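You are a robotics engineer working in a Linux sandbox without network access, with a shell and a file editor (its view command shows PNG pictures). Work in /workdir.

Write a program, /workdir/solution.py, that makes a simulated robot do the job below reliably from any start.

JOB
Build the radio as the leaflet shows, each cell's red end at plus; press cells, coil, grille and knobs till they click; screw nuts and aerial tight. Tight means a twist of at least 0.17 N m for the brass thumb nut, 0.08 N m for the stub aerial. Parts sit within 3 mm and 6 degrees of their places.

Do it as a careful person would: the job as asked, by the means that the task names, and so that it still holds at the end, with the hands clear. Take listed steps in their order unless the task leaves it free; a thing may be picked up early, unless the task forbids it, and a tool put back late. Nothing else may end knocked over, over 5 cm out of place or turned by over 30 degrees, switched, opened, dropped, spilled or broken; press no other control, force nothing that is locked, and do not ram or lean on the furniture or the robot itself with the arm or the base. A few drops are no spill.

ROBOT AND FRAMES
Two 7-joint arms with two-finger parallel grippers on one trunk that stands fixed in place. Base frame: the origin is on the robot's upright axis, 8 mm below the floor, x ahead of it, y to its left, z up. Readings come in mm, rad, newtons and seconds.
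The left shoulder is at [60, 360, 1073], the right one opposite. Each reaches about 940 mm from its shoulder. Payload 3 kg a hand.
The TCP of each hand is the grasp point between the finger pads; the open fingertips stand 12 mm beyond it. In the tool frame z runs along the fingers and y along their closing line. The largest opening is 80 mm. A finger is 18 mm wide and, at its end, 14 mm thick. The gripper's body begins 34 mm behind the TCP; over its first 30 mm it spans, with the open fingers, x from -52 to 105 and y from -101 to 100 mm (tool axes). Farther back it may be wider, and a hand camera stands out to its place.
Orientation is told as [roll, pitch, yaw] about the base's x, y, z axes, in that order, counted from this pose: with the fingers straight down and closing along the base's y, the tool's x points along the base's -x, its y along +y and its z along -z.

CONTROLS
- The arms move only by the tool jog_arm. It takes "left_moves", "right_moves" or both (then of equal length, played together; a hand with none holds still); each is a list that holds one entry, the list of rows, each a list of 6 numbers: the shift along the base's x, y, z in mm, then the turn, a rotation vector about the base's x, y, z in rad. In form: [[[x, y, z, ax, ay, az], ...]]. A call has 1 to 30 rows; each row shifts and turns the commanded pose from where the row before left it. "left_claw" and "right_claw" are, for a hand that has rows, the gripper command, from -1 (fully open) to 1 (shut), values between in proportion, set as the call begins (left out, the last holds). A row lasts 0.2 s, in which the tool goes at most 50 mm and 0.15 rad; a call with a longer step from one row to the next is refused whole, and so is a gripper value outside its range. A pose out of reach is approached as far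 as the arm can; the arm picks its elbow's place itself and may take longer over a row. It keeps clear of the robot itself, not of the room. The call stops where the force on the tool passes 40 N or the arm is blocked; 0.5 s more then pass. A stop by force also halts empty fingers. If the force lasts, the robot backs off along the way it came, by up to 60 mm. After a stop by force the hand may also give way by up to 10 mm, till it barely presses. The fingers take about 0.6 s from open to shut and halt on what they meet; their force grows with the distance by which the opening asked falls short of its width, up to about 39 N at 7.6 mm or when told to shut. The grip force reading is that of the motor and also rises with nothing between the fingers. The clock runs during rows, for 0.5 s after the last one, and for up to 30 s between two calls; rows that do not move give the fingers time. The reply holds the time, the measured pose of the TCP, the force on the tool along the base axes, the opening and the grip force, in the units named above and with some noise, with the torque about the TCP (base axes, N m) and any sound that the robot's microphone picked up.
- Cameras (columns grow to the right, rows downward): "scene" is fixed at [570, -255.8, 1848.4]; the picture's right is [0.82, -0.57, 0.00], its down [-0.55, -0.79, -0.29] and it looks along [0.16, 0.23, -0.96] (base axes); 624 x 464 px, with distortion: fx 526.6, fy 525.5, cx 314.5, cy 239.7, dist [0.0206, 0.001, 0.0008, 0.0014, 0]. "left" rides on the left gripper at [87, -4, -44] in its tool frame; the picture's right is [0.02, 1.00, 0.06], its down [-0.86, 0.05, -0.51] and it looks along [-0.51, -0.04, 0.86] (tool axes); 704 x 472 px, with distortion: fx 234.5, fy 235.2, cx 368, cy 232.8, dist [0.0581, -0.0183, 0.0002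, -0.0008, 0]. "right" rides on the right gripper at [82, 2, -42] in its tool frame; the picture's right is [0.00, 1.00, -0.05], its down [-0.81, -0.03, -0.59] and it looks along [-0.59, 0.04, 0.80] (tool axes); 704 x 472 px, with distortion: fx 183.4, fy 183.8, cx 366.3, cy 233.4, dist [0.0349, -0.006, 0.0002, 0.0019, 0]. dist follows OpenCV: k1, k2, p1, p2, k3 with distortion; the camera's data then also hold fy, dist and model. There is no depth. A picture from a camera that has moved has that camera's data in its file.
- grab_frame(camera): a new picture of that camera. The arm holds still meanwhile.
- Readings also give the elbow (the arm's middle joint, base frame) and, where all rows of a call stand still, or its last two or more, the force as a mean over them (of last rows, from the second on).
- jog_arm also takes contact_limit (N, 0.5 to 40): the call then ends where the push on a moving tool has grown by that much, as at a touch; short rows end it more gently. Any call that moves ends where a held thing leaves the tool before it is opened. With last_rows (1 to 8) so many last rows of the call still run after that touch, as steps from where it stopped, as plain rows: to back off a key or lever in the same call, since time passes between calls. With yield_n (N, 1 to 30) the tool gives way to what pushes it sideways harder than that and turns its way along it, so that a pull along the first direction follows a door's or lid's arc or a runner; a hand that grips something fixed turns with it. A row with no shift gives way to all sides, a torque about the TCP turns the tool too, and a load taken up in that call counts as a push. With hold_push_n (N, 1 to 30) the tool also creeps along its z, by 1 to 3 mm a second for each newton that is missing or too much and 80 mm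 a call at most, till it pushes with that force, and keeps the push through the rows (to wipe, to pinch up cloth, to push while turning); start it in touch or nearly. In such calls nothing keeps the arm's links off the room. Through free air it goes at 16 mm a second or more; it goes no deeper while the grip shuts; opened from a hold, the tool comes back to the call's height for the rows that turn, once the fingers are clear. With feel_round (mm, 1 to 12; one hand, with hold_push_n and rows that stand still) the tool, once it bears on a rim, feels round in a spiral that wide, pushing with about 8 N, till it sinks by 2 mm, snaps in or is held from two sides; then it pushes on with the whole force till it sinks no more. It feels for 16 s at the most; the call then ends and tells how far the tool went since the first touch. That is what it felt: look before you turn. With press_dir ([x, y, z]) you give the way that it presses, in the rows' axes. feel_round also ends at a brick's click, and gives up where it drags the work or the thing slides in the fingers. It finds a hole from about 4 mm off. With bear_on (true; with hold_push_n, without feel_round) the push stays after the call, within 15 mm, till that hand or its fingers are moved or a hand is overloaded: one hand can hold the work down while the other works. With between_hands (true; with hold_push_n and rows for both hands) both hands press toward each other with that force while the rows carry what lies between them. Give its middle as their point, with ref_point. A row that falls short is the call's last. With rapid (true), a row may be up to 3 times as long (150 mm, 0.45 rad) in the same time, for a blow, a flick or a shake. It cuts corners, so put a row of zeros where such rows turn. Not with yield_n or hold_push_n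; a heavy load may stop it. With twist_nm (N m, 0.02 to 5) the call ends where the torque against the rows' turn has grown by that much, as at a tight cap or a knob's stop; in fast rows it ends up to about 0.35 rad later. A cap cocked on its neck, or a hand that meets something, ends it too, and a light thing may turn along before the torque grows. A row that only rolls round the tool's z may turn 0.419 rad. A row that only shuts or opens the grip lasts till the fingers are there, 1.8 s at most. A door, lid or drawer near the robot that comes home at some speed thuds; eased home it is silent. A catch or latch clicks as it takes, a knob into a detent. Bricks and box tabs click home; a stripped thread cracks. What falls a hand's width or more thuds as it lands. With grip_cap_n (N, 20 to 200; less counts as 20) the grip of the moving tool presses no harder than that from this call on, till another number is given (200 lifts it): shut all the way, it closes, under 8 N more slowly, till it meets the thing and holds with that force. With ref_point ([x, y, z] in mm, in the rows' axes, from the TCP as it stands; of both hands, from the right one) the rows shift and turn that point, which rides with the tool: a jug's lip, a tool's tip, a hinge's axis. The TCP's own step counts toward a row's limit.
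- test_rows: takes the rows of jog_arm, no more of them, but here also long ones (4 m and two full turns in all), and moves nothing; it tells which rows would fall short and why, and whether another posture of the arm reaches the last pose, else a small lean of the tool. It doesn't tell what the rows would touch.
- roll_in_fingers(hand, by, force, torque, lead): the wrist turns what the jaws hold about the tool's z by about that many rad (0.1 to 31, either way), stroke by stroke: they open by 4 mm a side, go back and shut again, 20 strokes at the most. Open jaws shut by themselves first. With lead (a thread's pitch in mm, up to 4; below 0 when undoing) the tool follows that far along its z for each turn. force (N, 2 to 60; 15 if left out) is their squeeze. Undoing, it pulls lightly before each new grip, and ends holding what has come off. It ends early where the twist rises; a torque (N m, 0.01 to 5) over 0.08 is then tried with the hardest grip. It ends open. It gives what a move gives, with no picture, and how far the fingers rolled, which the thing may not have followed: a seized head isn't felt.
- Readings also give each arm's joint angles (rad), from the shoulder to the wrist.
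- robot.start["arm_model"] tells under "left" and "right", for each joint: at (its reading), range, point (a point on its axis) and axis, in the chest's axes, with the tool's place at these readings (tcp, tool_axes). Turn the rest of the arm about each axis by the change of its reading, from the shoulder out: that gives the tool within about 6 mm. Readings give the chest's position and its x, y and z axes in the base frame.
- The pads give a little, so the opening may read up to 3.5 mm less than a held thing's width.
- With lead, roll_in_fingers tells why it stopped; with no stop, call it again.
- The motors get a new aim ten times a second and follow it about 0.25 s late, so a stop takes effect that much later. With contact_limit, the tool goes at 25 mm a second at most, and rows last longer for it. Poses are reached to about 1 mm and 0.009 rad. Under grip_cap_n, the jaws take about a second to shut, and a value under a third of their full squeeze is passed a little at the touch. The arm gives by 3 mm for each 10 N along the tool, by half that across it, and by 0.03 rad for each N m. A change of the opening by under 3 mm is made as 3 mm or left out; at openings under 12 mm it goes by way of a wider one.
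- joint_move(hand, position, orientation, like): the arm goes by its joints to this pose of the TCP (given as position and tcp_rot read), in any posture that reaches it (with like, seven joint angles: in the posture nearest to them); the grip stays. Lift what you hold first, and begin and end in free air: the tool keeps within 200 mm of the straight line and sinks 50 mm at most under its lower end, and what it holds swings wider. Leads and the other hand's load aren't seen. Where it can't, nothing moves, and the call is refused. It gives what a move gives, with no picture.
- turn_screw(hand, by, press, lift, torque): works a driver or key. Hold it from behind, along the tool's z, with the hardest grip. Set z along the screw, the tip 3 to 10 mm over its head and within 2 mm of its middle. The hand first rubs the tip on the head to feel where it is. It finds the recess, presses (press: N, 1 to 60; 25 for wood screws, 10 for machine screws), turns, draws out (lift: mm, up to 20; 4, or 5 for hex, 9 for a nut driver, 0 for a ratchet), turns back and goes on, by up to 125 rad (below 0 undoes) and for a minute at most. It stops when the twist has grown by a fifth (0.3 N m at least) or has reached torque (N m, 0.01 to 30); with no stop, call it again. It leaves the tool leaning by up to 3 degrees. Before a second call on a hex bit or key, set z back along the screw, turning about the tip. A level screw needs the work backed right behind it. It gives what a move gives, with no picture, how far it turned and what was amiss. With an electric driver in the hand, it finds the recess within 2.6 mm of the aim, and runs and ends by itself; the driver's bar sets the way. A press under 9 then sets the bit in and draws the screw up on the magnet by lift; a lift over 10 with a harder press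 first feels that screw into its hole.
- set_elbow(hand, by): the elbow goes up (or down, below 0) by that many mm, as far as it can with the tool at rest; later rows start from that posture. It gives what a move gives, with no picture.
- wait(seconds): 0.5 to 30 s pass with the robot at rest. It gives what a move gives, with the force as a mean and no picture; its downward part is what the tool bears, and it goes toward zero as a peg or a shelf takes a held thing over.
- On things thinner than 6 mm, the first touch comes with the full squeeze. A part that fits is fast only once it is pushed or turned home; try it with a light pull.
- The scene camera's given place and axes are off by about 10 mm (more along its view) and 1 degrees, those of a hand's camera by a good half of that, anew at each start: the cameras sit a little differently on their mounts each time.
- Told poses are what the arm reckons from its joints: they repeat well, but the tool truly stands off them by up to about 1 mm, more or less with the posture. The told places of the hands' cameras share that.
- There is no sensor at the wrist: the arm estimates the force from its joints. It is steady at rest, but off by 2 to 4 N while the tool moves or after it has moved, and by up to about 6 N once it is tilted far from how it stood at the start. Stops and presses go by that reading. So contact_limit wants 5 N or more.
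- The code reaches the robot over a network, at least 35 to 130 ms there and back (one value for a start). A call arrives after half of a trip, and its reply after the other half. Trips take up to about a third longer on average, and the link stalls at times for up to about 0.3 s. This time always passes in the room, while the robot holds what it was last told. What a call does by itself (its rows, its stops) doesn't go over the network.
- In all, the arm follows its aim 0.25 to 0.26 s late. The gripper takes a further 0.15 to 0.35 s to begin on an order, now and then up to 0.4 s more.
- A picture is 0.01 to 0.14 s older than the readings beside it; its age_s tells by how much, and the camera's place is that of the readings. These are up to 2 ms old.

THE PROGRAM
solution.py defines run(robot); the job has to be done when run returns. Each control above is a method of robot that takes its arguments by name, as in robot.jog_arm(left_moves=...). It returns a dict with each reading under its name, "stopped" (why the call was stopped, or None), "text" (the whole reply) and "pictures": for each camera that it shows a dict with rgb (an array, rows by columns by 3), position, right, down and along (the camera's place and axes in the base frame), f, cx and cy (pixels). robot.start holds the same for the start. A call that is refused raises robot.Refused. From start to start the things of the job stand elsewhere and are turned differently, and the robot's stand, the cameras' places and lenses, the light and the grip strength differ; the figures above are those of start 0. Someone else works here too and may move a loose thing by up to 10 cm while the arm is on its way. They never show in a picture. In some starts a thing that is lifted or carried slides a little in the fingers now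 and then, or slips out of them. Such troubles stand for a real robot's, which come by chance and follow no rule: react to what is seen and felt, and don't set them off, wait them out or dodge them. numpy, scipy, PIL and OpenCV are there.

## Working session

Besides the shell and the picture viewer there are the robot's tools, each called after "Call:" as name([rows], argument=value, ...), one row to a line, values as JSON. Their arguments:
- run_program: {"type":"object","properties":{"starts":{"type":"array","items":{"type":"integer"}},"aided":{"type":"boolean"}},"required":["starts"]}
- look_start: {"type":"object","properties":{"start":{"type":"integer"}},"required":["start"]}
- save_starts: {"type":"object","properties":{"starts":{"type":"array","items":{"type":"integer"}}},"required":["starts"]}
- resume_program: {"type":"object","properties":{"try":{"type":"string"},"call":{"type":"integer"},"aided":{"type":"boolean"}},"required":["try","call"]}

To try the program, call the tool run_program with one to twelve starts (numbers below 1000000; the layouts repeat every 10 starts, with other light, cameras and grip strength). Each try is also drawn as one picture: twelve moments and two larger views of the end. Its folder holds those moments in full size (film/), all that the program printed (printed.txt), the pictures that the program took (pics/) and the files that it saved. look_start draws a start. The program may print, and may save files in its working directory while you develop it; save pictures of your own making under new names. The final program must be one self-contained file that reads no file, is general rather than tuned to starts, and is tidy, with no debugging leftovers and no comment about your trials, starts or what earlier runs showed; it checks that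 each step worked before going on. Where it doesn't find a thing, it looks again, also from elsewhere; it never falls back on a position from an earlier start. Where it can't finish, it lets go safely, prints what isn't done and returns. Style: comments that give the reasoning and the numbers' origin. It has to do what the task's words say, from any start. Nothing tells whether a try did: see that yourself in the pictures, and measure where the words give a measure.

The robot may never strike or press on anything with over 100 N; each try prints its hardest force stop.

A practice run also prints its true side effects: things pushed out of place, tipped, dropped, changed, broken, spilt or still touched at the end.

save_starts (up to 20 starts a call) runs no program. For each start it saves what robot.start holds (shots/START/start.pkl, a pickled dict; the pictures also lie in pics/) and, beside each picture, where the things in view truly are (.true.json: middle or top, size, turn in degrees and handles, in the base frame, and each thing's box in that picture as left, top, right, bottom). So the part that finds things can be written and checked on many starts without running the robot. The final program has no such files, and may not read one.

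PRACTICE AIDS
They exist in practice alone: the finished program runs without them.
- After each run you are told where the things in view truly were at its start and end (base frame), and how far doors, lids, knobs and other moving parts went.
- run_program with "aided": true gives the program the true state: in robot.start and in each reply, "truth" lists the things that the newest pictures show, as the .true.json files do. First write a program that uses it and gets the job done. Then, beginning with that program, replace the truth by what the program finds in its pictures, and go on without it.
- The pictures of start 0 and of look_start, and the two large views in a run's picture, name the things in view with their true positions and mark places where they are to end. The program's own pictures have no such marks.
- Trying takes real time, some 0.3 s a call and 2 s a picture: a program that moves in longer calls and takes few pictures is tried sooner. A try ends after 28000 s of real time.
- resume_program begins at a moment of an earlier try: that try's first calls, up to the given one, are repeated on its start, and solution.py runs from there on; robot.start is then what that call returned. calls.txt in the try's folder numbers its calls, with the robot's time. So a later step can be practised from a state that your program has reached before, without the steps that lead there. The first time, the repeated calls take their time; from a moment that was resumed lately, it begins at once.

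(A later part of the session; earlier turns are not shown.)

```bash
cd /workdir && cat src/p6_hands.py
```

```text
# ---------------------------------------------------------------- handling

PARKED = {hand: tool_pose((600, 600 * side, 980), 0) for hand, side in SIDE.items()}
OTHER = {"left": "right", "right": "left"}
ALL_ROUND = np.arange(24) * np.pi / 12
LENGTHWISE, CROSSWISE = (0, np.pi), (np.pi / 2, -np.pi / 2)
TIP = 12.0  # the fingertips stand this far beyond the TCP
PLAY = 12.0  # the fingers come down this much wider than the part
# How each part is held to be fitted: (the TCP in the part's frame, headings, the part's width).
# The heights keep the fingertips off the bench and the seat, and the hand's body, 34 mm behind
# the TCP, over the posts, the shafts and the aerial.
BOARD_GRIP = [((0, 0, 23), LENGTHWISE + CROSSWISE, 18)]
GRIPS = {
    "coil": [((0, 0, 6.5), LENGTHWISE, 15.3)],
    "cell": [((0, 0, 5.5), LENGTHWISE, 17.3)],
    "choke": [((x, 0, 26), LENGTHWISE, 24) for x in (-4, 4)] + [((0, 0, 26), CROSSWISE, 28)],
    "speaker": [((0, 0, 28), ALL_ROUND, 56)],
    "blue board": BOARD_GRIP,
    "green board": BOARD_GRIP,
    "front": [((0, 20, 42), LENGTHWISE, 24)],
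    "nut": [((0, 0, 15), ALL_ROUND, 25)],
    "grille": [((0, 0, 19), ALL_ROUND, 56)],
    "red knob": [((0, 0, 16), ALL_ROUND, 24)],
    "white knob": [((0, 0, 16), ALL_ROUND, 32)],
    "aerial": [((0, 0, 44), ALL_ROUND, 11.5)],
}
# Where a part can be pinched to move it, however it lies: (the point between the pads, headings, width).
BOARD_PINCH = [((0, 0, 17), LENGTHWISE + CROSSWISE, 18), ((0, 0, 35), ALL_ROUND, 6), ((0, 0, 43), ALL_ROUND, 6)]
PINCHES = {
    "coil": [((x, 0, 0), LENGTHWISE, 15.3) for x in range(-16, 17, 8)] + [((0, 0, 0), CROSSWISE, 52)],
    "cell": [((x, 0, 0), LENGTHWISE, 17.3) for x in range(-24, 25, 8)] + [((0, 0, 0), CROSSWISE, 65)],
    "choke": [way for side in (-7, 0, 7) for z in (6, 13, 19)
              for way in (((side, 0, z), LENGTHWISE, 24), ((0, side, z), CROSSWISE, 28))],
    "speaker": [((0, 0, 24), ALL_ROUND, 56), ((0, 0, 7), ALL_ROUND, 27)],
    "blue board": BOARD_PINCH,
    "green board": BOARD_PINCH,
    "front": [((0, 20, 38), LENGTHWISE, 24)],
    "nut": [((0, 0, z), ALL_ROUND, 25) for z in (8, 12)],
    "grille": [((0, 0, 10), ALL_ROUND, 56)],
    "red knob": [((0, 0, z), ALL_ROUND, 23.5) for z in (7, 13)],
    "white knob": [((0, 0, z), ALL_ROUND, 31.5) for z in (7, 13)],
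    "aerial": [((0, 0, 34), ALL_ROUND, 11.5), ((0, 0, 52), ALL_ROUND, 11.5)],
}
# Leaning outward by 0.8 rad, the fingers reach 90 mm further. Beyond 1 rad the wrist meets the bench.
STEEPEST = 1.01
HEAD_DOWN = 2.3  # tilted further than this, a part can't be stood up by leaning one hand
# Costs that outweigh all others: for a grip that doesn't hold a part square, and for one
# that has failed before or has less than about 1.3 mm of room.
ROUGH, RISKY = 50, 100
# Views of a place from all round: (turn from the arm's bearing, lean, mm back, mm up).
ALL_ROUND_VIEWS = ((0, 0.5, 60, 115), (1.3, -0.1, 0, 130), (-1.3, -0.1, 0, 130), (-2.7, -0.35, -10, 130))

# The camera's line of sight to what lies just under the fingers, in the tool frame.
SIGHT = [Solid(frame((19, 0, -6), (0, 2.3, 0)), (6, 6), 90, True, None, "")]

# local: the tool in the part's frame; stance: how the part is to lie when it is put down.
UPRIGHT = np.eye(4)
Grip = collections.namedtuple("Grip", "hand local width play stance", defaults=[PLAY, UPRIGHT])


def grips_for(hand, ways, leans=(0,)):
    return [Grip(hand, tool_pose(point, heading, lean), width)
            for point, headings, width in ways for heading in headings for lean in leans]


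def fitting_grips(kind):
    return [grip for hand in SIDE for grip in grips_for(hand, GRIPS[kind])]


def square_pinches(thing):
    """Yields the grips, with their costs, that hold a thing as it lies and can stand it more nearly upright."""
    head_down = tilt_of(thing.pose) > HEAD_DOWN
    for point, headings, width in PINCHES[thing.kind]:
        for grip in grips_for(None, [(point, headings, width)], np.arange(-31, 32) * 0.1):
            slope = abs((thing.pose @ grip.local)[2, 1])
            if slope < (0.2 if headings is ALL_ROUND else 0.6):  # a round part always offers a level closing line
                # The hand should stand about along the part's upright: from its top, or from its foot if that is up.
                askew = abs(wrap(lean_of(grip.local) + np.pi * head_down) + 0.2)
                yield grip, (3 * slope + 6 * max(0, askew - (0.2 if head_down else 0.7))
                             + length(point - thing.outline.middle) / 15 + (abs(width - GRIPS[thing.kind][0][2]) > 5))


def rough_pinches(thing):
    """The same for grips across a thing in any direction. It may turn as the fingers shut."""
    skin, stance = apply(thing.pose, skin_of(thing.kind)), frame(-thing.place) @ thing.pose
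    points = [apply(thing.pose, point) for point, _, _ in PINCHES[thing.kind] if thing.kind not in SQUAT]
    for point, heading, lean in itertools.product([skin.mean(0)] + points, ALL_ROUND, np.arange(-3, 4) * 0.3):
        tool = tool_pose(point, heading, lean)
        x, y, z = apply(inv(tool), skin).T
        across = y[(np.abs(x) < 9) & (np.abs(z) < TIP)]  # what lies between the pads
        if np.ptp(across) < 72:
            tool = tool @ frame((0, (across.min() + across.max()) / 2, 0))
            yield (Grip(None, inv(thing.pose) @ tool, np.ptp(across), stance=stance),
                   ROUGH + np.ptp(across) / 10 + length(point - skin.mean(0)) / 15)


@functools.cache
def hand_corners(opening):
    return np.vstack([solid.corners(12) for solid in whole_hand(opening)])


def swept(tool, cloud):
    """The cloud, drawn out along the way by which the fingers come to this pose."""
    way, offsets = (withdrawn(tool, 1) - tool)[:3, 3], cloud - tool[:3, 3]
    near = cloud[(length(offsets) < 70) & (offsets[:, 2] > -20)]
    return np.vstack([cloud] + [near[near[:, 2] - depth > tool[2, 3] - 20] - depth * way for depth in range(4, 60, 4)])


def slide_of(kind):
    """How far a part may slide down between the fingers without leaving them."""
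    return max(14, OUTLINES[kind].height - 35)


def cheapest(options, cost):
    """The option of the least cost and that cost; None if all are infinite."""
    costs = [cost(option) for option in options]
    return (options[int(np.argmin(costs))], min(costs)) if min(costs, default=np.inf) < np.inf else (None, np.inf)


class Hands:
    """What the hands can do with a thing."""

    def __init__(self, robot):
        self.arms = Arms(robot)
        self.bench = Bench(self.arms)
        self.held = {hand: None for hand in SIDE}
        self.stance = {hand: UPRIGHT for hand in SIDE}
        self.slipped = {hand: False for hand in SIDE}
        self.home = {}  # for each kind, where such a part last stood on the bench
        self.misses = []  # poses in which the fingers got no hold

    # ---- choosing poses

    def room(self, hand, tool, opening, cloud):
        """How far the hand stays from the cloud and, counted fivefold, from the bench."""
        over_bench = apply(tool, hand_corners(round(opening)))[:, 2].min() - self.bench.level
        room = clearance(whole_hand(opening), tool, cloud, min(12, 5 * over_bench)) if over_bench > 0 else 0
        if room > 0 and tool[2, 2] > -0.95:  # a leaning hand brings the wrist's housing down
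            wrist = wrist_of(hand, tool)
            for middle in wrist + np.outer((-45, 0, 45), unit(np.cross(tool[:3, 2], wrist - tool[:3, 3]))):
                room = min(room, length(cloud - middle).min(initial=middle[2] - self.bench.level) - WRIST_RADIUS)
        return room

    def cost(self, hand, tool, opening, cloud, stretch=EASY_STRETCH):
        """How awkward a pose is; infinite where it can't be taken."""
        room = self.room(hand, tool, opening, cloud) if in_reach(hand, tool, stretch) else 0
        if room < 0.1:
            return np.inf
        crowded = 10 - clearance(whole_hand(opening), tool, self.bench.clutter, 10)
        return (12 / (room + 0.5) + 0.3 * crowded + max(0, stretch_of(hand, tool) - 690) / 8
                + 0.1 * twist_of(hand, tool) ** 2)

    def taking_cost(self, grip, pose, cloud, stretch=EASY_STRETCH):
        """The same for a grip, which also needs a free way in, and is the better for a free view."""
        tool, opening = pose @ grip.local, min(grip.width + grip.play, 80)
        if self.cost(grip.hand, tool, opening, cloud, stretch) == np.inf:
            return np.inf
        # Turned half round, the hand puts its fingers in the same places.
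        missed = sum(length(tool[:3, 3] - miss[:3, 3]) < 8 and np.abs(np.diag(inv(tool) @ miss)).min() > 0.94
                     for miss in self.misses)
        return (self.cost(grip.hand, tool, opening, swept(tool, cloud), stretch)
                + 0.8 * (clearance(SIGHT, tool, cloud, 1) < 0) + 6 * missed)

    # ---- getting about

    def go(self, hand, *goals, **options):
        stop = self.arms.move(hand, *goals, **options)
        if stop and "left the tool" in stop:
            self.slipped[hand] = True
        if stop:
            raise Trouble(f"the {hand} arm was stopped: {stop}")

    def is_clear(self, hand, tool, cloud):
        """Whether the hand and its load may pass here. The arm lags, and a load may slide down."""
        load = self.held[hand]
        if self.room(hand, tool, self.arms.opening(hand), cloud) < 10:
            return False
        return not load or all(clearance(load.solids, pose, cloud, 14) >= 14 and
                               heights_of(load.kind, pose).min() > self.bench.level + 14
                               for pose in (raised(tool @ load.local, -slid) for slid in {0, slide_of(load.kind) - 14}))

    def travel(self, hand, goal):
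        """Goes to goal over everything, and no higher than that takes, so that a slip does little harm."""
        self.park(OTHER[hand], goal)
        arms, cloud = self.arms, np.vstack([self.bench.cloud(self.held[hand]), self.bench.clutter])
        start = arms.aim[hand]
        if length(goal[:2, 3] - start[:2, 3]) < 6 and length(turn_between(start, goal)) < 0.1:
            return self.go(hand, goal)
        path, heights = [start] + path_between(hand, start, goal, 12, 0.1, arms.twist(hand)), []
        for pose in path:
            lift = next((lift for lift in range(0, 200, 8) if self.is_clear(hand, raised(pose, lift), cloud)), 200)
            heights.append(pose[2, 3] + lift)
        # Rising begins and sinking ends 36 mm wide of what is in the way, at a slope of 1 at most.
        steps = np.abs(np.arange(len(path))[:, None] - np.arange(len(path)))
        lifts = np.array(heights) - [pose[2, 3] for pose in path]
        heights = np.where(lifts > 0, heights - 12 * np.maximum(steps - 3, 0), 0).max(1)
        path = [within_reach(hand, raised(pose, max(0, height - pose[2, 3])), FULL_STRETCH)
                for pose, height in zip(path, heights)]
        for leg in (path[:1], path[2:-1:2] + path[-1:], [goal]):
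            if length(leg[-1][:3, 3] - arms.aim[hand][:3, 3]) > 0.5 or len(leg) > 1:
                self.go(hand, *leg, swing=0.145)

    def park(self, hand, unless=None):
        """Takes the hand out of the way; with unless, only if the other isn't on its way to park."""
        if unless is not PARKED[OTHER[hand]] and length(self.arms.aim[hand][:3, 3] - PARKED[hand][:3, 3]) > 20:
            self.travel(hand, PARKED[hand])

    def look_from(self, hand, tool):
        self.travel(hand, within_reach(hand, tool))
        return self.bench.look(hand)

    def look_round(self, hand, place, higher=0):
        views = []
        for turn, lean, back, up in ALL_ROUND_VIEWS:
            heading = bearing(hand, place) + SIDE[hand] * turn
            tool = within_reach(hand, tool_pose(apply(flat(*place, heading), (-back, 0, up + higher)), heading, lean))
            while clearance(whole_hand(80), tool, self.bench.clutter) < 15:
                tool = frame((-10, 0, 10)) @ tool
            views.append(self.look_from(hand, tool))
        return views

    def inspect(self, kind, place):
        """Looks from all round for a part near this place, at any tilt. Returns its pose and the fit's quality."""
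        hand = min(SIDE, key=lambda hand: length(place - SHOULDER[hand]))
        views = self.look_round(hand, place, max(25, OUTLINES[kind].height - 20))  # it may stand on the radio
        fits, shunned = [], []
        # Something else of its colour may draw all the guesses, so the next ones keep away from there.
        while len(fits) < 2 and not any(quality > BEYOND_DOUBT for _, quality in fits):
            guesses = tumbled_poses(views, kind, place, self.bench.cloud(), shunned)
            fits.append(self.bench.best_tumbled(views, kind, guesses))
            shunned.append(apply(guesses[0], OUTLINES[kind].middle))
        return max(fits, key=lambda fit: fit[1])

    def find_at(self, kind, places):
        """Looks for a missing part at one place after the other, until there is no doubt."""
        bench, thing, best = self.bench, None, SURE
        for place in places:
            pose, quality = self.inspect(kind, place)
            if quality > best and bench.over_bench(pose[None, :3, 3])[0]:
                thing, best = Thing(kind, pose), quality
            if best > BEYOND_DOUBT:
                break
        if thing:
            if not bench.is_tumbled(thing):
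                thing.put(flat(*thing.place, yaw_of(thing.pose)))
            bench.things.append(thing)
            bench.found_again(thing)

    def rise(self, hand, height):
        self.go(hand, within_reach(hand, raised(self.arms.aim[hand], height), FULL_STRETCH), step=20)

    def lower(self, hand, depth, step=1.5):
        """Goes straight down by depth or till it touches. Returns whether it touched."""
        stop = self.arms.move(hand, raised(self.arms.aim[hand], -depth), step=step, contact_limit=6)
        if stop and "the force on the tool" not in stop:
            raise Trouble(f"the {hand} arm was stopped: {stop}")
        return bool(stop)

    def push(self, hand, force, rows=6, **options):
        """Presses straight down with this force for a few still rows."""
        return self.arms.jog(hand, [self.arms.aim[hand]] * rows, hold_push_n=force, press_dir=[0, 0, -1], **options)

    # ---- taking and leaving

    def approach(self, thing, grip):
        """Measures the thing from close by, ending with the fingers just over it."""
        arms, bench, hand = self.arms, self.bench, grip.hand
        tips = apply(thing.pose @ grip.local, hand_corners(round(grip.width)))[:, 2].min()
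        over = 25 if thing.outline.radius > 100 else max(20, heights_of(thing.kind, thing.pose).max() - tips + 8)
        views = []
        for height, reach in ((over + 70, 6), (over, 2)):
            self.travel(hand, within_reach(hand, withdrawn(thing.pose @ grip.local, height), FULL_STRETCH))
            if abs(arms.opening(hand) - min(grip.width + 30, 80)) > 4:
                arms.set_opening(hand, grip.width + 30)
            view, skin = bench.look(hand), apply(thing.pose, skin_of(thing.kind))
            # A picture in which the radio or the fingers hide most of the thing tells nothing.
            if view.sees(skin, thing).sum() > 0.4 * view.in_picture(skin)[1].sum():
                views.append(view)
                if not bench.refit([view], thing, reach):
                    self.lose(thing)
        bench.refit(views, thing, 0)
        bench.check_side(views, thing)

    def lose(self, thing):
        if thing.kind != "back":
            self.bench.strike_off(thing)
        raise Trouble(f"the {thing.kind} isn't where it was")

    def pinch(self, thing, grip):
        """Brings the fingers down round the thing and shuts them."""
        arms, hand = self.arms, grip.hand
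        self.approach(thing, grip)
        goal = thing.pose @ grip.local
        self.misses.append(goal)
        arms.set_opening(hand, grip.width + grip.play)
        self.go(hand, within_reach(hand, withdrawn(goal, arms.aim[hand][2, 3] - goal[2, 3]), FULL_STRETCH))
        # A touch within 3.5 mm of the goal is the bench, whose height is known to about 1 mm.
        if arms.move(hand, goal, step=4, contact_limit=7) and arms.pose(hand)[2, 3] > goal[2, 3] + 3.5:
            raise Trouble(f"the fingers met something on the way down to the {thing.kind}")
        arms.settle(hand, raised(goal, max(0, arms.aim[hand][2, 3] - goal[2, 3])), 0.7)
        self.shut(thing, grip)
        self.misses.pop()

    def shut(self, thing, grip):
        held = self.arms.set_opening(grip.hand, 0)
        # The pads give, so the opening reads up to 3.5 mm less than the width.
        if not max(grip.width - 4 if grip.stance is UPRIGHT else 2, 1) < held < grip.width + 2:
            self.arms.set_opening(grip.hand, max(grip.width, held) + grip.play)
            raise Trouble(f"the fingers shut to {held} mm on the {thing.kind}")

    def take(self, thing, grip):
        self.pinch(thing, grip)
        if not self.bench.is_tumbled(thing):
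            self.home[thing.kind] = thing.pose
        self.carry(thing, grip)

    def carry(self, thing, grip):
        """Notes that the thing rides on the hand, whose fingers have brought it to their middle and square to them."""
        local = inv(grip.local)
        local[[0, 2], 3] = (inv(self.arms.pose(grip.hand)) @ thing.pose)[[0, 2], 3]
        thing.local, thing.carrier = local, functools.partial(self.arms.pose, grip.hand)
        self.held[grip.hand], self.stance[grip.hand], self.slipped[grip.hand] = thing, grip.stance, False

    def grip_of(self, hand):
        return Grip(hand, inv(self.held[hand].local), self.arms.opening(hand), stance=self.stance[hand])

    def has_slipped(self, hand):
        """Whether the thing was felt to leave the fingers, or they have shut on nothing."""
        return self.slipped[hand] or self.arms.opening(hand) < 2

    def check_hold(self, hand, view):
        """Measures how the thing sits in the fingers, where it may have slid down."""
        thing, level = self.held[hand], flat(*view.tool[:3, 3], heading_of(view.tool))
        if self.has_slipped(hand):
            raise Trouble(f"the {thing.kind} has slipped out of the fingers")
        # (mm slid, ranges, spreads): it sits as taken, has slid, or has slid and swung; a tall part can slide far.
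        accounts = [(0, (), (0.4, 0.3, 0.4, 0.01, 0.002, 0.005)),
                    (5, (1.5, 0, 7), (0.5, 0.3, 5, 0.01, 0.002, 0.01)),
                    (4, (4, 0, 7, 0, 0, 0.25), (4, 0.5, 5, 0.02, 0.01, 0.2))]
        accounts += [(22, (1.5, 0, 12), accounts[1][2])] * (slide_of(thing.kind) > 14)
        fits = [fit_model([view], thing.solids, raised(thing.pose, -slid), ranges, spreads, thing, level)
                for slid, ranges, spreads in accounts]
        # The simplest account of the picture wins unless another fits clearly better.
        pose, _ = fits[int(np.argmax([support - 0.04 * min(i, 2) for i, (_, support) in enumerate(fits)]))]
        thing.put(pose, thing.carrier)

    def release(self, hand, play, carrier=None):
        thing, pose = self.held[hand], self.held[hand].pose
        self.arms.set_opening(hand, self.arms.opening(hand) + play)
        self.held[hand] = None
        thing.put(pose, carrier)

    def leaving(self, kind, grip, place):
        """The pose nearest to its stance that a grip can leave a part in, at most 3 mm over the bench."""
        wanted = place @ grip.stance @ grip.local
        for lean in np.linspace(np.clip(lean_of(wanted), -STEEPEST, STEEPEST), 0, 15):
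            tool = tool_pose(wanted[:3, 3], heading_of(wanted), lean)
            pose = tool @ inv(grip.local)
            foot = heights_of(kind, pose).min()
            drop = max(0, foot + 1.5 - apply(tool, hand_corners(round(grip.width)))[:, 2].min())
            if drop < 3:
                break
        return raised(pose, self.bench.level - foot + drop)

    def set_down(self, hand, pose):
        """Stands the held thing on the bench."""
        thing, arms = self.held[hand], self.arms

        def goal():
            return self.leaving(thing.kind, self.grip_of(hand), pose) @ inv(thing.local)

        self.travel(hand, raised(goal(), slide_of(thing.kind) + 2))
        self.check_hold(hand, self.bench.look(hand))
        self.go(hand, raised(goal(), 8))
        self.lower(hand, 10, 2)
        self.release(hand, PLAY)
        tipped = tilt_of(thing.pose) > 0.1 or self.stance[hand] is not UPRIGHT
        thing.put(flat(*thing.place[:2], self.bench.level + REST.get(thing.kind, 0), yaw_of(thing.pose)))
        self.rise(hand, thing.outline.height + 10)
        if tipped:  # it has still had to fall onto its foot, or onto its side
            self.bench.strike_off(thing)
            self.find_at(thing.kind, [self.bench.last_seen[thing.kind]])

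    def put_back(self, hand):
        """Stands the held thing where it was taken from, or on a free spot."""
        thing = self.held[hand]
        pose = self.resting_place(thing, self.grip_of(hand), fitting_grips(thing.kind))
        if pose is None:
            raise Trouble(f"there is no room to put the {thing.kind} down")
        self.set_down(hand, pose)

    def turn_over(self, thing, grip):
        """Passes a thing that was taken foot up to the other hand, which stands it on its foot."""
        arms, giver, taker = self.arms, grip.hand, OTHER[grip.hand]
        # The hands meet nearly level, so high that their bodies clear the tallest part.
        place = np.array([660, 0, self.bench.level + 200])
        upright = tool_pose(place, SIDE[taker] * np.pi / 2)
        facing = frame(place, (1.35 * SIDE[giver], 0, 0)) @ FINGERS_DOWN
        # Of the taker's grips, this one sets the two pairs of fingers crosswise.
        way = max(grips_for(taker, GRIPS[thing.kind]),
                  key=lambda way: (facing @ inv(way.local) @ grip.local)[:3, 1] @ upright[:3, 1])
        self.travel(giver, upright)
        self.check_hold(giver, self.bench.look(giver))
        arms.set_opening(taker, way.width + 16)
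        try:
            self.go(giver, facing @ inv(way.local) @ inv(thing.local))
            self.go(taker, thing.pose @ way.local @ frame(-45 * UP))
            view = self.bench.look(taker)
            view.others.append((giver, gripper(round(arms.opening(giver))), arms.pose(giver)))
            pose, quality = examine_tumbled([view], thing.kind, thing.pose, 2, thing)
            if quality < STILL_THERE:
                raise Trouble(f"the {taker} hand doesn't see the {thing.kind} in the other")
            goal = frame(np.clip(pose[:3, 3] - thing.place, -2, 2)) @ thing.pose @ way.local
            self.go(taker, goal, step=4, contact_limit=8)
            arms.settle(taker, goal, 0.7)
            self.shut(thing, way)
            self.release(giver, 16)
            self.carry(thing, way)
        finally:
            empty = giver if self.held[taker] else taker
            arms.move(empty, arms.aim[empty] @ frame(-50 * UP), PARKED[empty])
            self.go(OTHER[empty], tool_pose(place, heading_of(arms.aim[OTHER[empty]])))
        self.put_back(taker)

    # ---- making room

    def handling_grips(self, thing, pinches):
        """Those of these pinches, shifted a little, that a hand has room for, with their costs."""
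        kind, cloud, options, found = thing.kind, self.bench.cloud(), [], []
        for pinch, cost in pinches(thing):
            tool = thing.pose @ pinch.local
            lean = abs(lean_of(tool))
            hands = [hand for hand in SIDE if lean < STEEPEST and in_reach(hand, raised(tool, 10), FULL_STRETCH + 4)]
            # Rising keeps the tips off the ground; 2 mm short of the tips, the pads still hold.
            for hand, rise, aside in itertools.product(hands, (3, 7, 10), (0, -5, 5)):
                local = inv(thing.pose) @ raised(tool, rise) @ frame((aside, 0, 0))
                if abs((inv(local) @ pinch.local)[0, 3]) < 7.5:
                    options += [(cost + 2 * lean + 0.025 * rise ** 2 + 0.3 * abs(aside) + 1.5 * (play < PLAY),
                                 pinch._replace(hand=hand, local=local, play=play)) for play in (PLAY, 4)]
        middle, enough = apply(thing.pose, thing.outline.middle), collections.Counter()
        near, others = (points[length(points - middle) < 60] for points in (cloud, self.bench.cloud(thing)))
        for cost, grip in sorted(options, key=lambda option: option[0]):
            tool, opening = thing.pose @ grip.local, round(grip.width + grip.play)
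            if enough[grip.hand] < 25 and clearance(gripper(opening), tool, near, 1) > 0:
                # Anything else between the pads would be pushed aside or pinched along.
                caught = (np.abs(apply(inv(tool), others)) < (10, opening / 2, TIP)).all(1).any()
                risk = self.taking_cost(grip, thing.pose, cloud, FULL_STRETCH) + 6 * caught
                if risk < np.inf:
                    righting = grip.stance is UPRIGHT and tilt_of(thing.pose) < HEAD_DOWN
                    tilt = tilt_of(self.leaving(kind, grip, UPRIGHT)) if righting else 0
                    found.append((cost + 8 * tilt + 0.5 * risk + RISKY * (risk > 6.8), grip))
                    enough[grip.hand] += 1 if tilt < 0.4 and risk < 6.8 else 0.1
        return found

    def free_spots(self, thing, keep_out):
        """Places for the thing on the bare bench, the near and roomy ones first."""
        spots = np.array([(x, y, self.bench.level + REST.get(thing.kind, 0))
                          for x in range(480, 860, 15) for y in range(-420, 421, 15)])
        taken = [(other.kind, other.pose) for other in self.bench.things if other is not thing] + list(keep_out)
        room = np.min([gap(kind, pose, spots) for kind, pose in taken] + [self.bench.bare_round(spots)], 0)
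        room -= length(thing.outline.size) if not thing.outline.is_round else thing.outline.size[0]
        order = np.argsort(length(spots - thing.place) - 8 * np.minimum(room, 35))
        return spots[order][room[order] > 12]

    def shift(self, thing, later, keep_out=()):
        """Moves a thing to where it can be taken by one of the later grips."""
        options, tried = self.handling_grips(thing, square_pinches), collections.Counter()
        if all(cost > ROUGH for cost, _ in options):
            options += self.handling_grips(thing, rough_pinches)
        for _, grip in sorted(options, key=lambda option: option[0]):
            if grip.stance is UPRIGHT and tilt_of(thing.pose) > HEAD_DOWN:
                self.take(thing, grip)
                return self.turn_over(thing, grip)
            tried[grip.hand, grip.stance is UPRIGHT] += 1
            if tried[grip.hand, grip.stance is UPRIGHT] < 3:
                pose = self.resting_place(thing, grip, later, keep_out)
                if pose is not None:
                    self.take(thing, grip)
                    return self.set_down(grip.hand, pose)
        self.bench.strike_off(thing)  # it may have been seen wrongly, so it is looked for afresh
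        raise Trouble(f"there is no way to move the {thing.kind}")

    def resting_place(self, thing, grip, later, keep_out=()):
        """A pose on the bench that this grip can leave the thing in, and one of the later grips take it from."""
        cloud, hands = self.bench.cloud(thing), {way.hand for way in later}
        spots = [spot for spot in self.free_spots(thing, keep_out)
                 if any(in_reach(hand, tool_pose(spot, 0), EASY_STRETCH - 12) for hand in hands)
                 and stretch_of(grip.hand, tool_pose(spot, 0)) < EASY_STRETCH + 60 * abs(lean_of(grip.stance @ grip.local))]
        yaw = heading_of(thing.pose @ grip.local) - heading_of(grip.stance @ grip.local)
        poses = [flat(*spot, yaw + turn) for spot in spots[:60] for turn in (0, 0.8, -0.8, 1.6, -1.6)]
        if self.bench.is_tumbled(thing) and thing.kind in self.home and not keep_out:
            poses.insert(0, self.home[thing.kind])
        for pose in poses:
            left = self.leaving(thing.kind, grip, pose)
            if (clearance(thing.solids, left, cloud) > 3 and self.taking_cost(grip._replace(play=PLAY), left, cloud) < 5
                    and any(self.taking_cost(way, pose, cloud) < 3.5 for way in later[::1 + len(later) // 12])):
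                return pose
        return None
```

```bash
cd /workdir && cat f.sh; cat /tmp/res.py; cat runs/040_start1405/printed.txt | head -40; grep -n "heard" runs/038_start1405/log.txt | cut -c1-260 | head -20; grep -n "heard" runs/040_start1405/log.txt | cut -c1-260 | head
```

```text
#!/bin/bash
# f.sh RUN a b : the notes of a run between two calls
grep '   #' runs/$1*/log.txt | awk -F'[][]' -v a=$2 -v b=$3 '$2>=a && $2<=b' | cut -c6-170 | grep -v "${4:-hold\|height\|STEP\|radio \[\|REVIEW\|SHIFT}"

resume('/workdir/runs/038_start1405/snap0285.pkl')
_rs=restore
def restore(B,d): _rs(B,d); B.arms.pops=1; B.todo=B.todo[:2]
[302] Trying again: the radio comes along with the cell.
[328] Trying again: the cell isn't where it was.
[414] Trying again: the radio isn't where it was.
[488] Trying again: no hand reaches the coil in its place.
[529] Trying again: no hand reaches the coil in its place.
[571] Trying again: no hand reaches the coil in its place.
[612] Trying again: no hand reaches the coil in its place.
[653] Trying again: no hand reaches the coil in its place.
[695] Trying again: no hand reaches the coil in its place.
[736] Trying again: no hand reaches the coil in its place.
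[777] Trying again: no hand reaches the coil in its place.
[819] Trying again: no hand reaches the coil in its place.
[860] Trying again: no hand reaches the coil in its place.
[901] Trying again: no hand reaches the coil in its place.
[943] Trying again: no hand reaches the coil in its place.
[943] Given up: no attempt worked.
[946] Not fitted: choke
174:146 jog_ right 8r [0.0, 0.0, 0.0, 0.0, 0.0, 0.0] {'hold_push_n': 18} -> 267.5 j[0.3, 1.2, 0.3] [737.5, 2.5, 764.6] rpy [0.002, -0.002, 1.58] F [-2.9, -3.4, 17.6] op 0.0 g 31.5 heard: snap
213:175 jog_ right 8r [0.0, 0.0, 0.0, 0.0, 0.0, 0.0] {'hold_push_n': 12} -> 307.5 j[0.2, 1.0, 0.3] [731.4, -79.4, 767.0] rpy [-0.006, 0.0, 1.576] F [0.8, -1.6, 10.0] op 0.0 g 27.7 heard: snap
321:259 jog_ right 7r [0.0, 0.0, 25.0, 0.0, -0.0, 0.0]  -> 475.3 j[0.2, 0.9, 0.3] [683.6, -37.4, 771.2] rpy [0.007, -0.002, 1.311] F [0.3, 1.0, -5.1] op 26.5 g 40.0 heard: pop
230:467 jog_ left 8r [0.0, 0.0, 0.0, 0.0, 0.0, 0.0] {'hold_push_n': 12} -> 923.3 j[0.8, 1.2, -0.5] [707.3, -69.0, 766.9] rpy [-0.004, -0.007, -0.875] F [-4.6, 2.2, 12.9] op 0.0 g 27.7 heard: snap
```

```bash
cd /workdir && cat src/p4_motion.py && cat devrun.py && cat ex8.py
```

```text
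# ---------------------------------------------------------------- arms

SIDE = {"left": 1, "right": -1}
SHOULDER = {hand: np.array([60.0, 360.0 * side, 1073.0]) for hand, side in SIDE.items()}
FINGERS_DOWN = np.diag([-1.0, 1.0, -1.0, 1.0])
# From the arm model: the wrist lies 207 mm behind the TCP and 88 mm aside, and at most 719 mm
# from the shoulder. Exact work stays further inside, since a straight arm feels forces badly.
WRIST_BACK, WRIST_ASIDE, WRIST_RADIUS = 207.0, 88.0, 55.0
FULL_STRETCH, EASY_STRETCH = 715.0, 704.0
# The last joint runs from -3.65 to 2.08 rad; 0.2 rad is kept in hand at both ends.
TWIST_MIDDLE, TWIST_RANGE = -0.785, 2.66
LEAST_BEND = -0.38  # the same for the sixth joint, which ends at -0.58


def tool_pose(xyz, heading, lean=0.0):
    """The hand with its camera looking toward heading and the fingers leaning that way."""
    return flat(*xyz, heading) @ frame(turn=(0, -lean, 0)) @ FINGERS_DOWN


def heading_of(tool):
    return float(np.arctan2(-tool[0, 1], tool[1, 1]))


def lean_of(tool):
    return float(np.arctan2(-tool[2, 0], -tool[2, 2]))


def withdrawn(tool, height):
    """The hand this much higher, on the way that leads straight out from between its fingers."""
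    way = UP - tool[:3, 1] * tool[2, 1]
    return frame(way * height / way[2]) @ tool


def bearing(hand, point):
    return float(np.arctan2(point[1] - SHOULDER[hand][1], point[0] - SHOULDER[hand][0]))


def twist_of(hand, tool):
    """About what the last joint reads at this pose, counted from the middle of its range."""
    return wrap(SIDE[hand] * (heading_of(tool) - bearing(hand, tool[:3, 3])) - TWIST_MIDDLE)


def wrist_of(hand, tool):
    axis = tool[:3, 2]
    joint = tool[:3, 3] - WRIST_BACK * axis
    outward = joint - SHOULDER[hand]
    return joint - WRIST_ASIDE * unit(outward - axis * (outward @ axis))


def stretch_of(hand, tool):
    return length(wrist_of(hand, tool) - SHOULDER[hand])


def posture_of(hand, tool):
    """About what the second and the sixth joint read, from the arm model's lengths and crooks of the two long links."""
    wrist, upper, fore = wrist_of(hand, tool) - SHOULDER[hand], 326.6, 392.8
    slope = np.arccos(unit(wrist)[2])
    at_shoulder, at_wrist = (np.arccos(np.clip((one ** 2 + wrist @ wrist - other ** 2) / (2 * one * length(wrist)), -1, 1))
                             for one, other in ((upper, fore), (fore, upper)))
    outward = np.arctan2(tool[:2, 2] @ unit(wrist[:2]), -tool[2, 2])
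    return slope - at_shoulder - 0.255, np.pi - slope - at_wrist - 0.212 - outward


def in_reach(hand, tool, stretch=EASY_STRETCH):
    return (330 < stretch_of(hand, tool) < stretch and abs(twist_of(hand, tool)) < TWIST_RANGE
            and (tool[2, 2] < -0.99 or posture_of(hand, tool)[1] > LEAST_BEND))


def within_reach(hand, tool, stretch=EASY_STRETCH):
    """The pose, moved toward the shoulder or away from it as far as is needed.

    With the upper arm upright, two joints share an axis and can wind each other to their ends.
    """
    tool = tool.copy()
    for _ in range(100):
        way = int(posture_of(hand, tool)[0] < 0.2) - int(stretch_of(hand, tool) >= stretch)
        if not way:
            break
        tool[:2, 3] += 3 * way * unit(tool[:2, 3] - SHOULDER[hand][:2])
    return tool


def path_between(hand, start, end, step, swing=0.14, twist=0.0):
    """Poses along a straight line, with the hand turning the way its last joint allows.

    The two ends of that joint's range give nearly the same pose; twist, its reading at the start, tells them apart.
    """
    before, after = heading_of(start), heading_of(end)
    turn = (SIDE[hand] * (twist_of(hand, end) - twist - wrap(twist_of(hand, start) - twist))
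            + bearing(hand, end[:3, 3]) - bearing(hand, start[:3, 3]))
    if abs(wrap(after - before)) < 0.3:
        turn = wrap(after - before)
    lean = turn_between(flat(0, 0, 0, -before) @ start, flat(0, 0, 0, -after) @ end)
    shift = end[:3, 3] - start[:3, 3]
    count = int(np.ceil(max(length(shift) / step, (abs(turn) + length(lean)) / swing, 1e-6)))
    poses = []
    for share in np.arange(1, count + 1) / count:
        pose = flat(0, 0, 0, before + share * turn) @ frame(turn=share * lean) @ flat(0, 0, 0, -before) @ start
        pose[:3, 3] = start[:3, 3] + share * shift
        poses.append(pose)
    return poses


class Arms:
    """Both arms with their cameras. Rows count from the commanded pose, so that is kept."""

    def __init__(self, robot):
        self.robot = robot
        self.state = robot.start
        self.lenses = {hand: Lens() for hand in SIDE}
        self.aim = {hand: self.pose(hand) for hand in SIDE}
        self.snaps, self.pops = 0, 0  # how often a part has been heard to snap home, and to spring loose

    def pose(self, hand):
        pose = frame(self.state[hand + "_position"] - self.lenses[hand].bias)
        pose[:3, :3] = Rotation.from_euler("xyz", self.state[hand + "_tcp_rot"]).as_matrix()
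        return pose @ FINGERS_DOWN

    def opening(self, hand):
        return self.state[hand + "_opening"]

    def load(self, hand):
        return -self.state[hand + "_wrist_force"][2]

    def twist(self, hand):
        return self.state[hand + "_joint angles"][6] - TWIST_MIDDLE

    def call(self, control, **arguments):
        reply = getattr(self.robot, control)(**arguments)
        if "left_position" in reply:
            self.state = reply
        self.snaps += len(re.findall("heard:.*(snap|click)", reply["text"]))
        self.pops += len(re.findall("heard:.*pop", reply["text"]))
        return reply

    def jog(self, hand, poses, **options):
        """Runs the hand through these poses, a row each. Returns why it stopped, or None."""
        for first in range(0, len(poses), 30):
            rows, last = [], self.aim[hand]
            for pose in poses[first:first + 30]:
                rows.append([float(value) for value in np.r_[pose[:3, 3] - last[:3, 3], turn_between(last, pose)]])
                last = pose
            reply = self.call("jog_arm", **{hand + "_moves": [rows]}, **options)
            stop = reply["stopped"] or ("out of reach" if "out of reach" in reply["text"] else None)
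            self.aim[hand] = self.pose(hand) if stop or "hold_push_n" in options else last
            if stop:
                return stop
        return None

    def move(self, hand, *goals, step=25.0, swing=0.14, **options):
        """Goes through the goals. At 25 mm a row, a blow would be stopped well under 100 N."""
        poses, last = [], self.aim[hand]
        for goal in goals:
            poses += path_between(hand, last, goal, step, swing, 0 if poses else self.twist(hand))
            last = goal
        return self.jog(hand, poses, **options)

    def settle(self, hand, goal, within=0.35):
        """Brings the measured pose close to goal; the joints move in steps of up to 1 mm."""
        for _ in range(5):
            now = self.pose(hand)
            miss, turn = goal[:3, 3] - now[:3, 3], turn_between(now, goal)
            if length(miss[:2]) < within and abs(miss[2]) < 1.0 and length(turn) < 0.012:
                break
            aim = frame(turn=0.5 * turn) @ self.aim[hand]
            aim[:3, 3] = self.aim[hand][:3, 3] + 0.8 * miss
            if self.jog(hand, path_between(hand, self.aim[hand], aim, 20) + [aim]):
                break

    def set_opening(self, hand, opening):
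        """Opens or shuts the fingers; a row that does nothing else lasts till they are there."""
        self.jog(hand, [self.aim[hand]], **{hand + "_claw": float(np.clip(1 - opening / 40, -1, 1))})
        return self.opening(hand)

    def roll(self, hand, **options):
        """Turns what lies between the fingers stroke by stroke. Returns why that stopped, if it did."""
        stop = self.call("roll_in_fingers", hand=hand, **options)["stopped"]
        self.aim[hand] = self.pose(hand)
        return stop or ""

    def rebase(self, hand, bias, views):
        """Takes bias off all that this arm reads from now on, and off the views that it has taken."""
        self.lenses[hand].bias = self.lenses[hand].bias + bias
        self.aim[hand] = frame(-bias) @ self.aim[hand]
        for view in views:
            view.tool = frame(-bias) @ view.tool

    def look(self, hand):
        # A picture is up to 0.14 s older than the readings, so the arm has to be at rest first.
        self.jog(hand, [self.aim[hand]])
        picture = self.call("grab_frame", camera=hand)["pictures"][hand]
        # Small errors add up in the count of the commanded pose; at rest the readings put it right.
        now = self.pose(hand)
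        if length(now[:3, 3] - self.aim[hand][:3, 3]) > 2 or length(turn_between(now, self.aim[hand])) > 0.02:
            self.aim[hand] = now
        return View(picture, self.lenses[hand], self.pose(hand), self.opening(hand))


# ---- dev only
import pickle, json, os, time, traceback
def extra(r): return ' | '.join(l for l in r['text'].split('\n') if l.strip() and not re.match(r'(left_|right_|chest|left j|right j|time)',l))
def brief(r,h):
    return '%s j%s %s rpy %s F %s op %s g %s %s'%(r['time'],np.round(r[h+'_joint angles'][:3],1).tolist(),r[h+'_position'],r[h+'_tcp_rot'],r[h+'_wrist_force'],r[h+'_opening'],r[h+'_grip_force'],extra(r)[:260])
_call=Arms.call; NCALL=[0]; LOG=open('log.txt','w')
def _logged(self,control,**a):
    r=_call(self,control,**a); NCALL[0]+=1
    h=a.get('hand') or a.get('camera') or ('left' if 'left_moves' in a else 'right')
    rows=a.get(h+'_moves'); o={k:(round(v,2) if isinstance(v,float) else v) for k,v in a.items() if not k.endswith('_moves') and k not in('press_dir','hand','camera')}
    LOG.write('%d %s %s %s %s -> %s\n'%(NCALL[0],control[:4],h,'%dr %s'%(len(rows[0]),np.round(np.sum(rows[0],0),2).tolist()) if rows else '',o or '',brief(r,h) if control!='grab_frame' and 'time' in r else '')); LOG.flush()
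    return r
Arms.call=_logged
_print=print
def note(*a): _print('   # [%d]'%NCALL[0],*a,file=LOG); LOG.flush()
def print(*a,**k):
    _print('[%d]'%NCALL[0],*[str(x)[:170] for x in a],**k); note('!!',*a)
_look=Bench.look
def _look2(self,hand):
    v=_look(self,hand)
    pickle.dump(dict(tool=v.tool,opening=self.arms.opening(hand),hand=hand,mount=v.lens.mount,colour=v.lens.bench_colour,level=self.level,bias=v.lens.bias,things=[(t.kind,t.pose,bool(t.fitted),isinstance(t.carrier,functools.partial)) for t in self.things]),open('view%04d.pkl'%NCALL[0],'wb'))
    return v
Bench.look=_look2
def snap(B):
    b=B.bench
    pickle.dump(dict(n=NCALL[0],aim=B.arms.aim,lenses={h:(l.mount,l.bench_colour,l.bias) for h,l in B.arms.lenses.items()},level=b.level,clutter=b.clutter,bare=b.bare,home=B.home,things=[(t.kind,t.pose,t.fitted and tuple(t.fitted)) for t in b.things],todo=[tuple(s) for s in B.todo]),open('snap%04d.pkl'%NCALL[0],'wb'))
def restore(B,d):
    b=B.bench; NCALL[0]=d['n']; B.arms.aim=d['aim']; b.level=d['level']; b.clutter=d['clutter']; b.bare=d['bare']
    b.ground=Ground([],*WORK_AREA,b.level,5); B.todo=[Step(*s) for s in d['todo']]; B.home=d['home']
    for h,(m,c,z) in d['lenses'].items(): L=B.arms.lenses[h]; L.mount=m; L.bench_colour=c; L.bias=z
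    for k,p,f in d['things']:
        t=Thing(k,p); b.things.append(t)
        if f: t.fitted=Step(*f); t.put(p,B.on_radio)
R=lambda x,n=1: np.round(x,n).tolist()
def _wrap(cls,name,before=None,after=None):
    f=getattr(cls,name)
    def g(self,*a,**k):
        m=before(self,*a,**k) if before else None
        r=f(self,*a,**k)
        if after: after(self,m,r,*a,**k)
        return r
    setattr(cls,name,g)
LAST={}
_fm=fit_model
def fit_model(*a,**k):
    r=_fm(*a,**k); LAST['s']=(LAST.get('s',[])+[round(r[1],2)])[-3:]; return r
_ex=examine
def examine(*a,**k):
    r=_ex(*a,**k); LAST['q']=(R(r[0][:3,3]-a[2][:3,3]),round(r[1],2)); return r
_cal=calibrate
def calibrate(*a):
    r=_cal(*a); LAST['c']=round(r[2],2); return r
_et=examine_tumbled
def examine_tumbled(*a,**k):
    r=_et(*a,**k); LAST['q']=(R(r[0][:3,3]-a[2][:3,3]),round(r[1],2),'at',R(r[0][:3,3]),'tilt',R(tilt_of(r[0]),2)); return r
_wrap(Bench,'refit',None,lambda s,m,r,v,t,reach: (reach!=4 or LAST['q'][1]<.4) and note('refit',t.kind,*LAST['q']))
_wrap(Bench,'check_side',None,lambda s,m,r,v,t: 0)
_wrap(Builder,'turn_over',lambda s,t,g: note('TURN OVER',t.kind),lambda s,m,r,t,g: note('turned',R(t.place,0),LAST['q']))
_wrap(Builder,'inspect',None,lambda s,m,r,k,p: note('FIND',k,R(p,0),bool(r[1]>SURE),round(r[1],2),'at',R(r[0][:3,3]),'tilt',R(tilt_of(r[0]),2)))
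_wrap(Bench,'review',None,lambda s,m,r,v: note('REVIEW missing',s.missing(),'new',[(t.kind,*map(int,t.place[:2])) for t in r]))
_wrap(Builder,'learn_lens',None,lambda s,m,r,h,*a: note('calibrated',h,R(s.arms.lenses[h].mount[:3,3]),R(r[0][:3,3]),LAST['c']))
_wrap(Builder,'check_hold',lambda s,h,v:s.held[h].pose,lambda s,m,r,h,v: note('hold',R((inv(v.tool)@s.held[h].pose-inv(v.tool)@m)[:3,3]),R(turn_between(m,s.held[h].pose),3),LAST['s']))
_wrap(Builder,'measure_radio',lambda s,*a:s.back.pose,lambda s,m,r,*a: note('radio',R(s.back.place-m[:3,3]),LAST['s'][-1]))
_wrap(Builder,'measure_seated',None,lambda s,m,r,v,t,seat,h: note('seated',t.kind,R((inv(s.back.pose@seat)@t.pose)[:3,3]),LAST['s'][-1]))
_wrap(Builder,'take',lambda s,t,g: note('take',t.kind,g.hand,R(t.place,0),'lean',R(lean_of(t.pose@g.local),2),R(lean_of(g.local),2),R(g.local[:3,3])),lambda s,m,r,t,g: note('took',g.width,s.arms.opening(g.hand)))
_wrap(Builder,'shift',lambda s,t,*a: note('SHIFT',t.kind,R(t.place,0)),lambda s,m,r,t,*a: note('shifted to',R(t.place,0)))
_wrap(Builder,'clear_the_way',None,lambda s,m,r,t,*a: note('GOAL',t.kind,R(t.place,0),'->',R(r[0][:3,3],0)))
_wrap(Builder,'fit',lambda s,st:(snap(s),note('STEP',st.kind,'cpu',round(time.process_time()))))
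_wrap(Builder,'place_radio',lambda s:snap(s))
_wrap(Builder,'height_over',None,lambda s,m,r,t,seat: LAST.get('h')!=round(r,1) and (LAST.update(h=round(r,1)),note('height',t.kind,R((inv(s.back.pose@seat)@t.pose)[:3,3]))))
_wrap(Builder,'insert',lambda s,*a:LAST.update(n=NCALL[0]),lambda s,m,r,st,*a: note('INSERTED',st.kind,'calls',NCALL[0]-LAST['n']))
def resume(path):
    def set_up(self):
        restore(self,pickle.load(open(path,'rb')))
        if len(self.todo)==len(STEPS): self.attempt(lambda _: self.place_radio())
    Builder.set_up=set_up


# dev: lets parts go in mid-carry, to practise the recovery
_go=Hands.go; _ins=Builder.insert; DROP={}
def _insert(self,step,thing,hand,seat):
    if 'rng' not in DROP: DROP['rng']=np.random.default_rng(int(self.arms.robot.start['left_position'][0]*10)); DROP['done']=set()
    key=(step.kind,tuple(step.seat[:2,3])); DROP['now']=key not in DROP['done'] and DROP['rng'].random()<CHANCE.get(step.kind,0); DROP['done'].add(key)
    try: return _ins(self,step,thing,hand,seat)
    finally: DROP['now']=False
def _go2(self,hand,*goals,**o):
    if DROP.get('now') and len(goals)>1 and self.held[hand]:
        DROP['now']=False; k=DROP['rng'].integers(1,len(goals)+1); _go(self,hand,*goals[:k],**o)
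        print('DROP',self.held[hand].kind,'%d/%d'%(k,len(goals)))
        self.arms.move(hand,*(goals[k:k+3] or [raised(goals[-1],.1)]),**o,**{hand+'_claw':float(max(-1,1-(self.arms.opening(hand)+14)/40))})
        self.arms.set_opening(hand,0); self.slipped[hand]=True; raise Trouble('slip')
    return _go(self,hand,*goals,**o)
Hands.go=_go2; Builder.insert=_insert
CHANCE={'coil':.7,'cell':.5,'choke':.7,'speaker':.7,'green board':.7,'blue board':.7,'front':.6,'nut':.5,'grille':.7,'red knob':.7,'white knob':.7,'aerial':.8}
_p2=print
def print(*a): 'again: slip' in str(a[0]) or _p2(*[str(x)[:100] for x in a])
```

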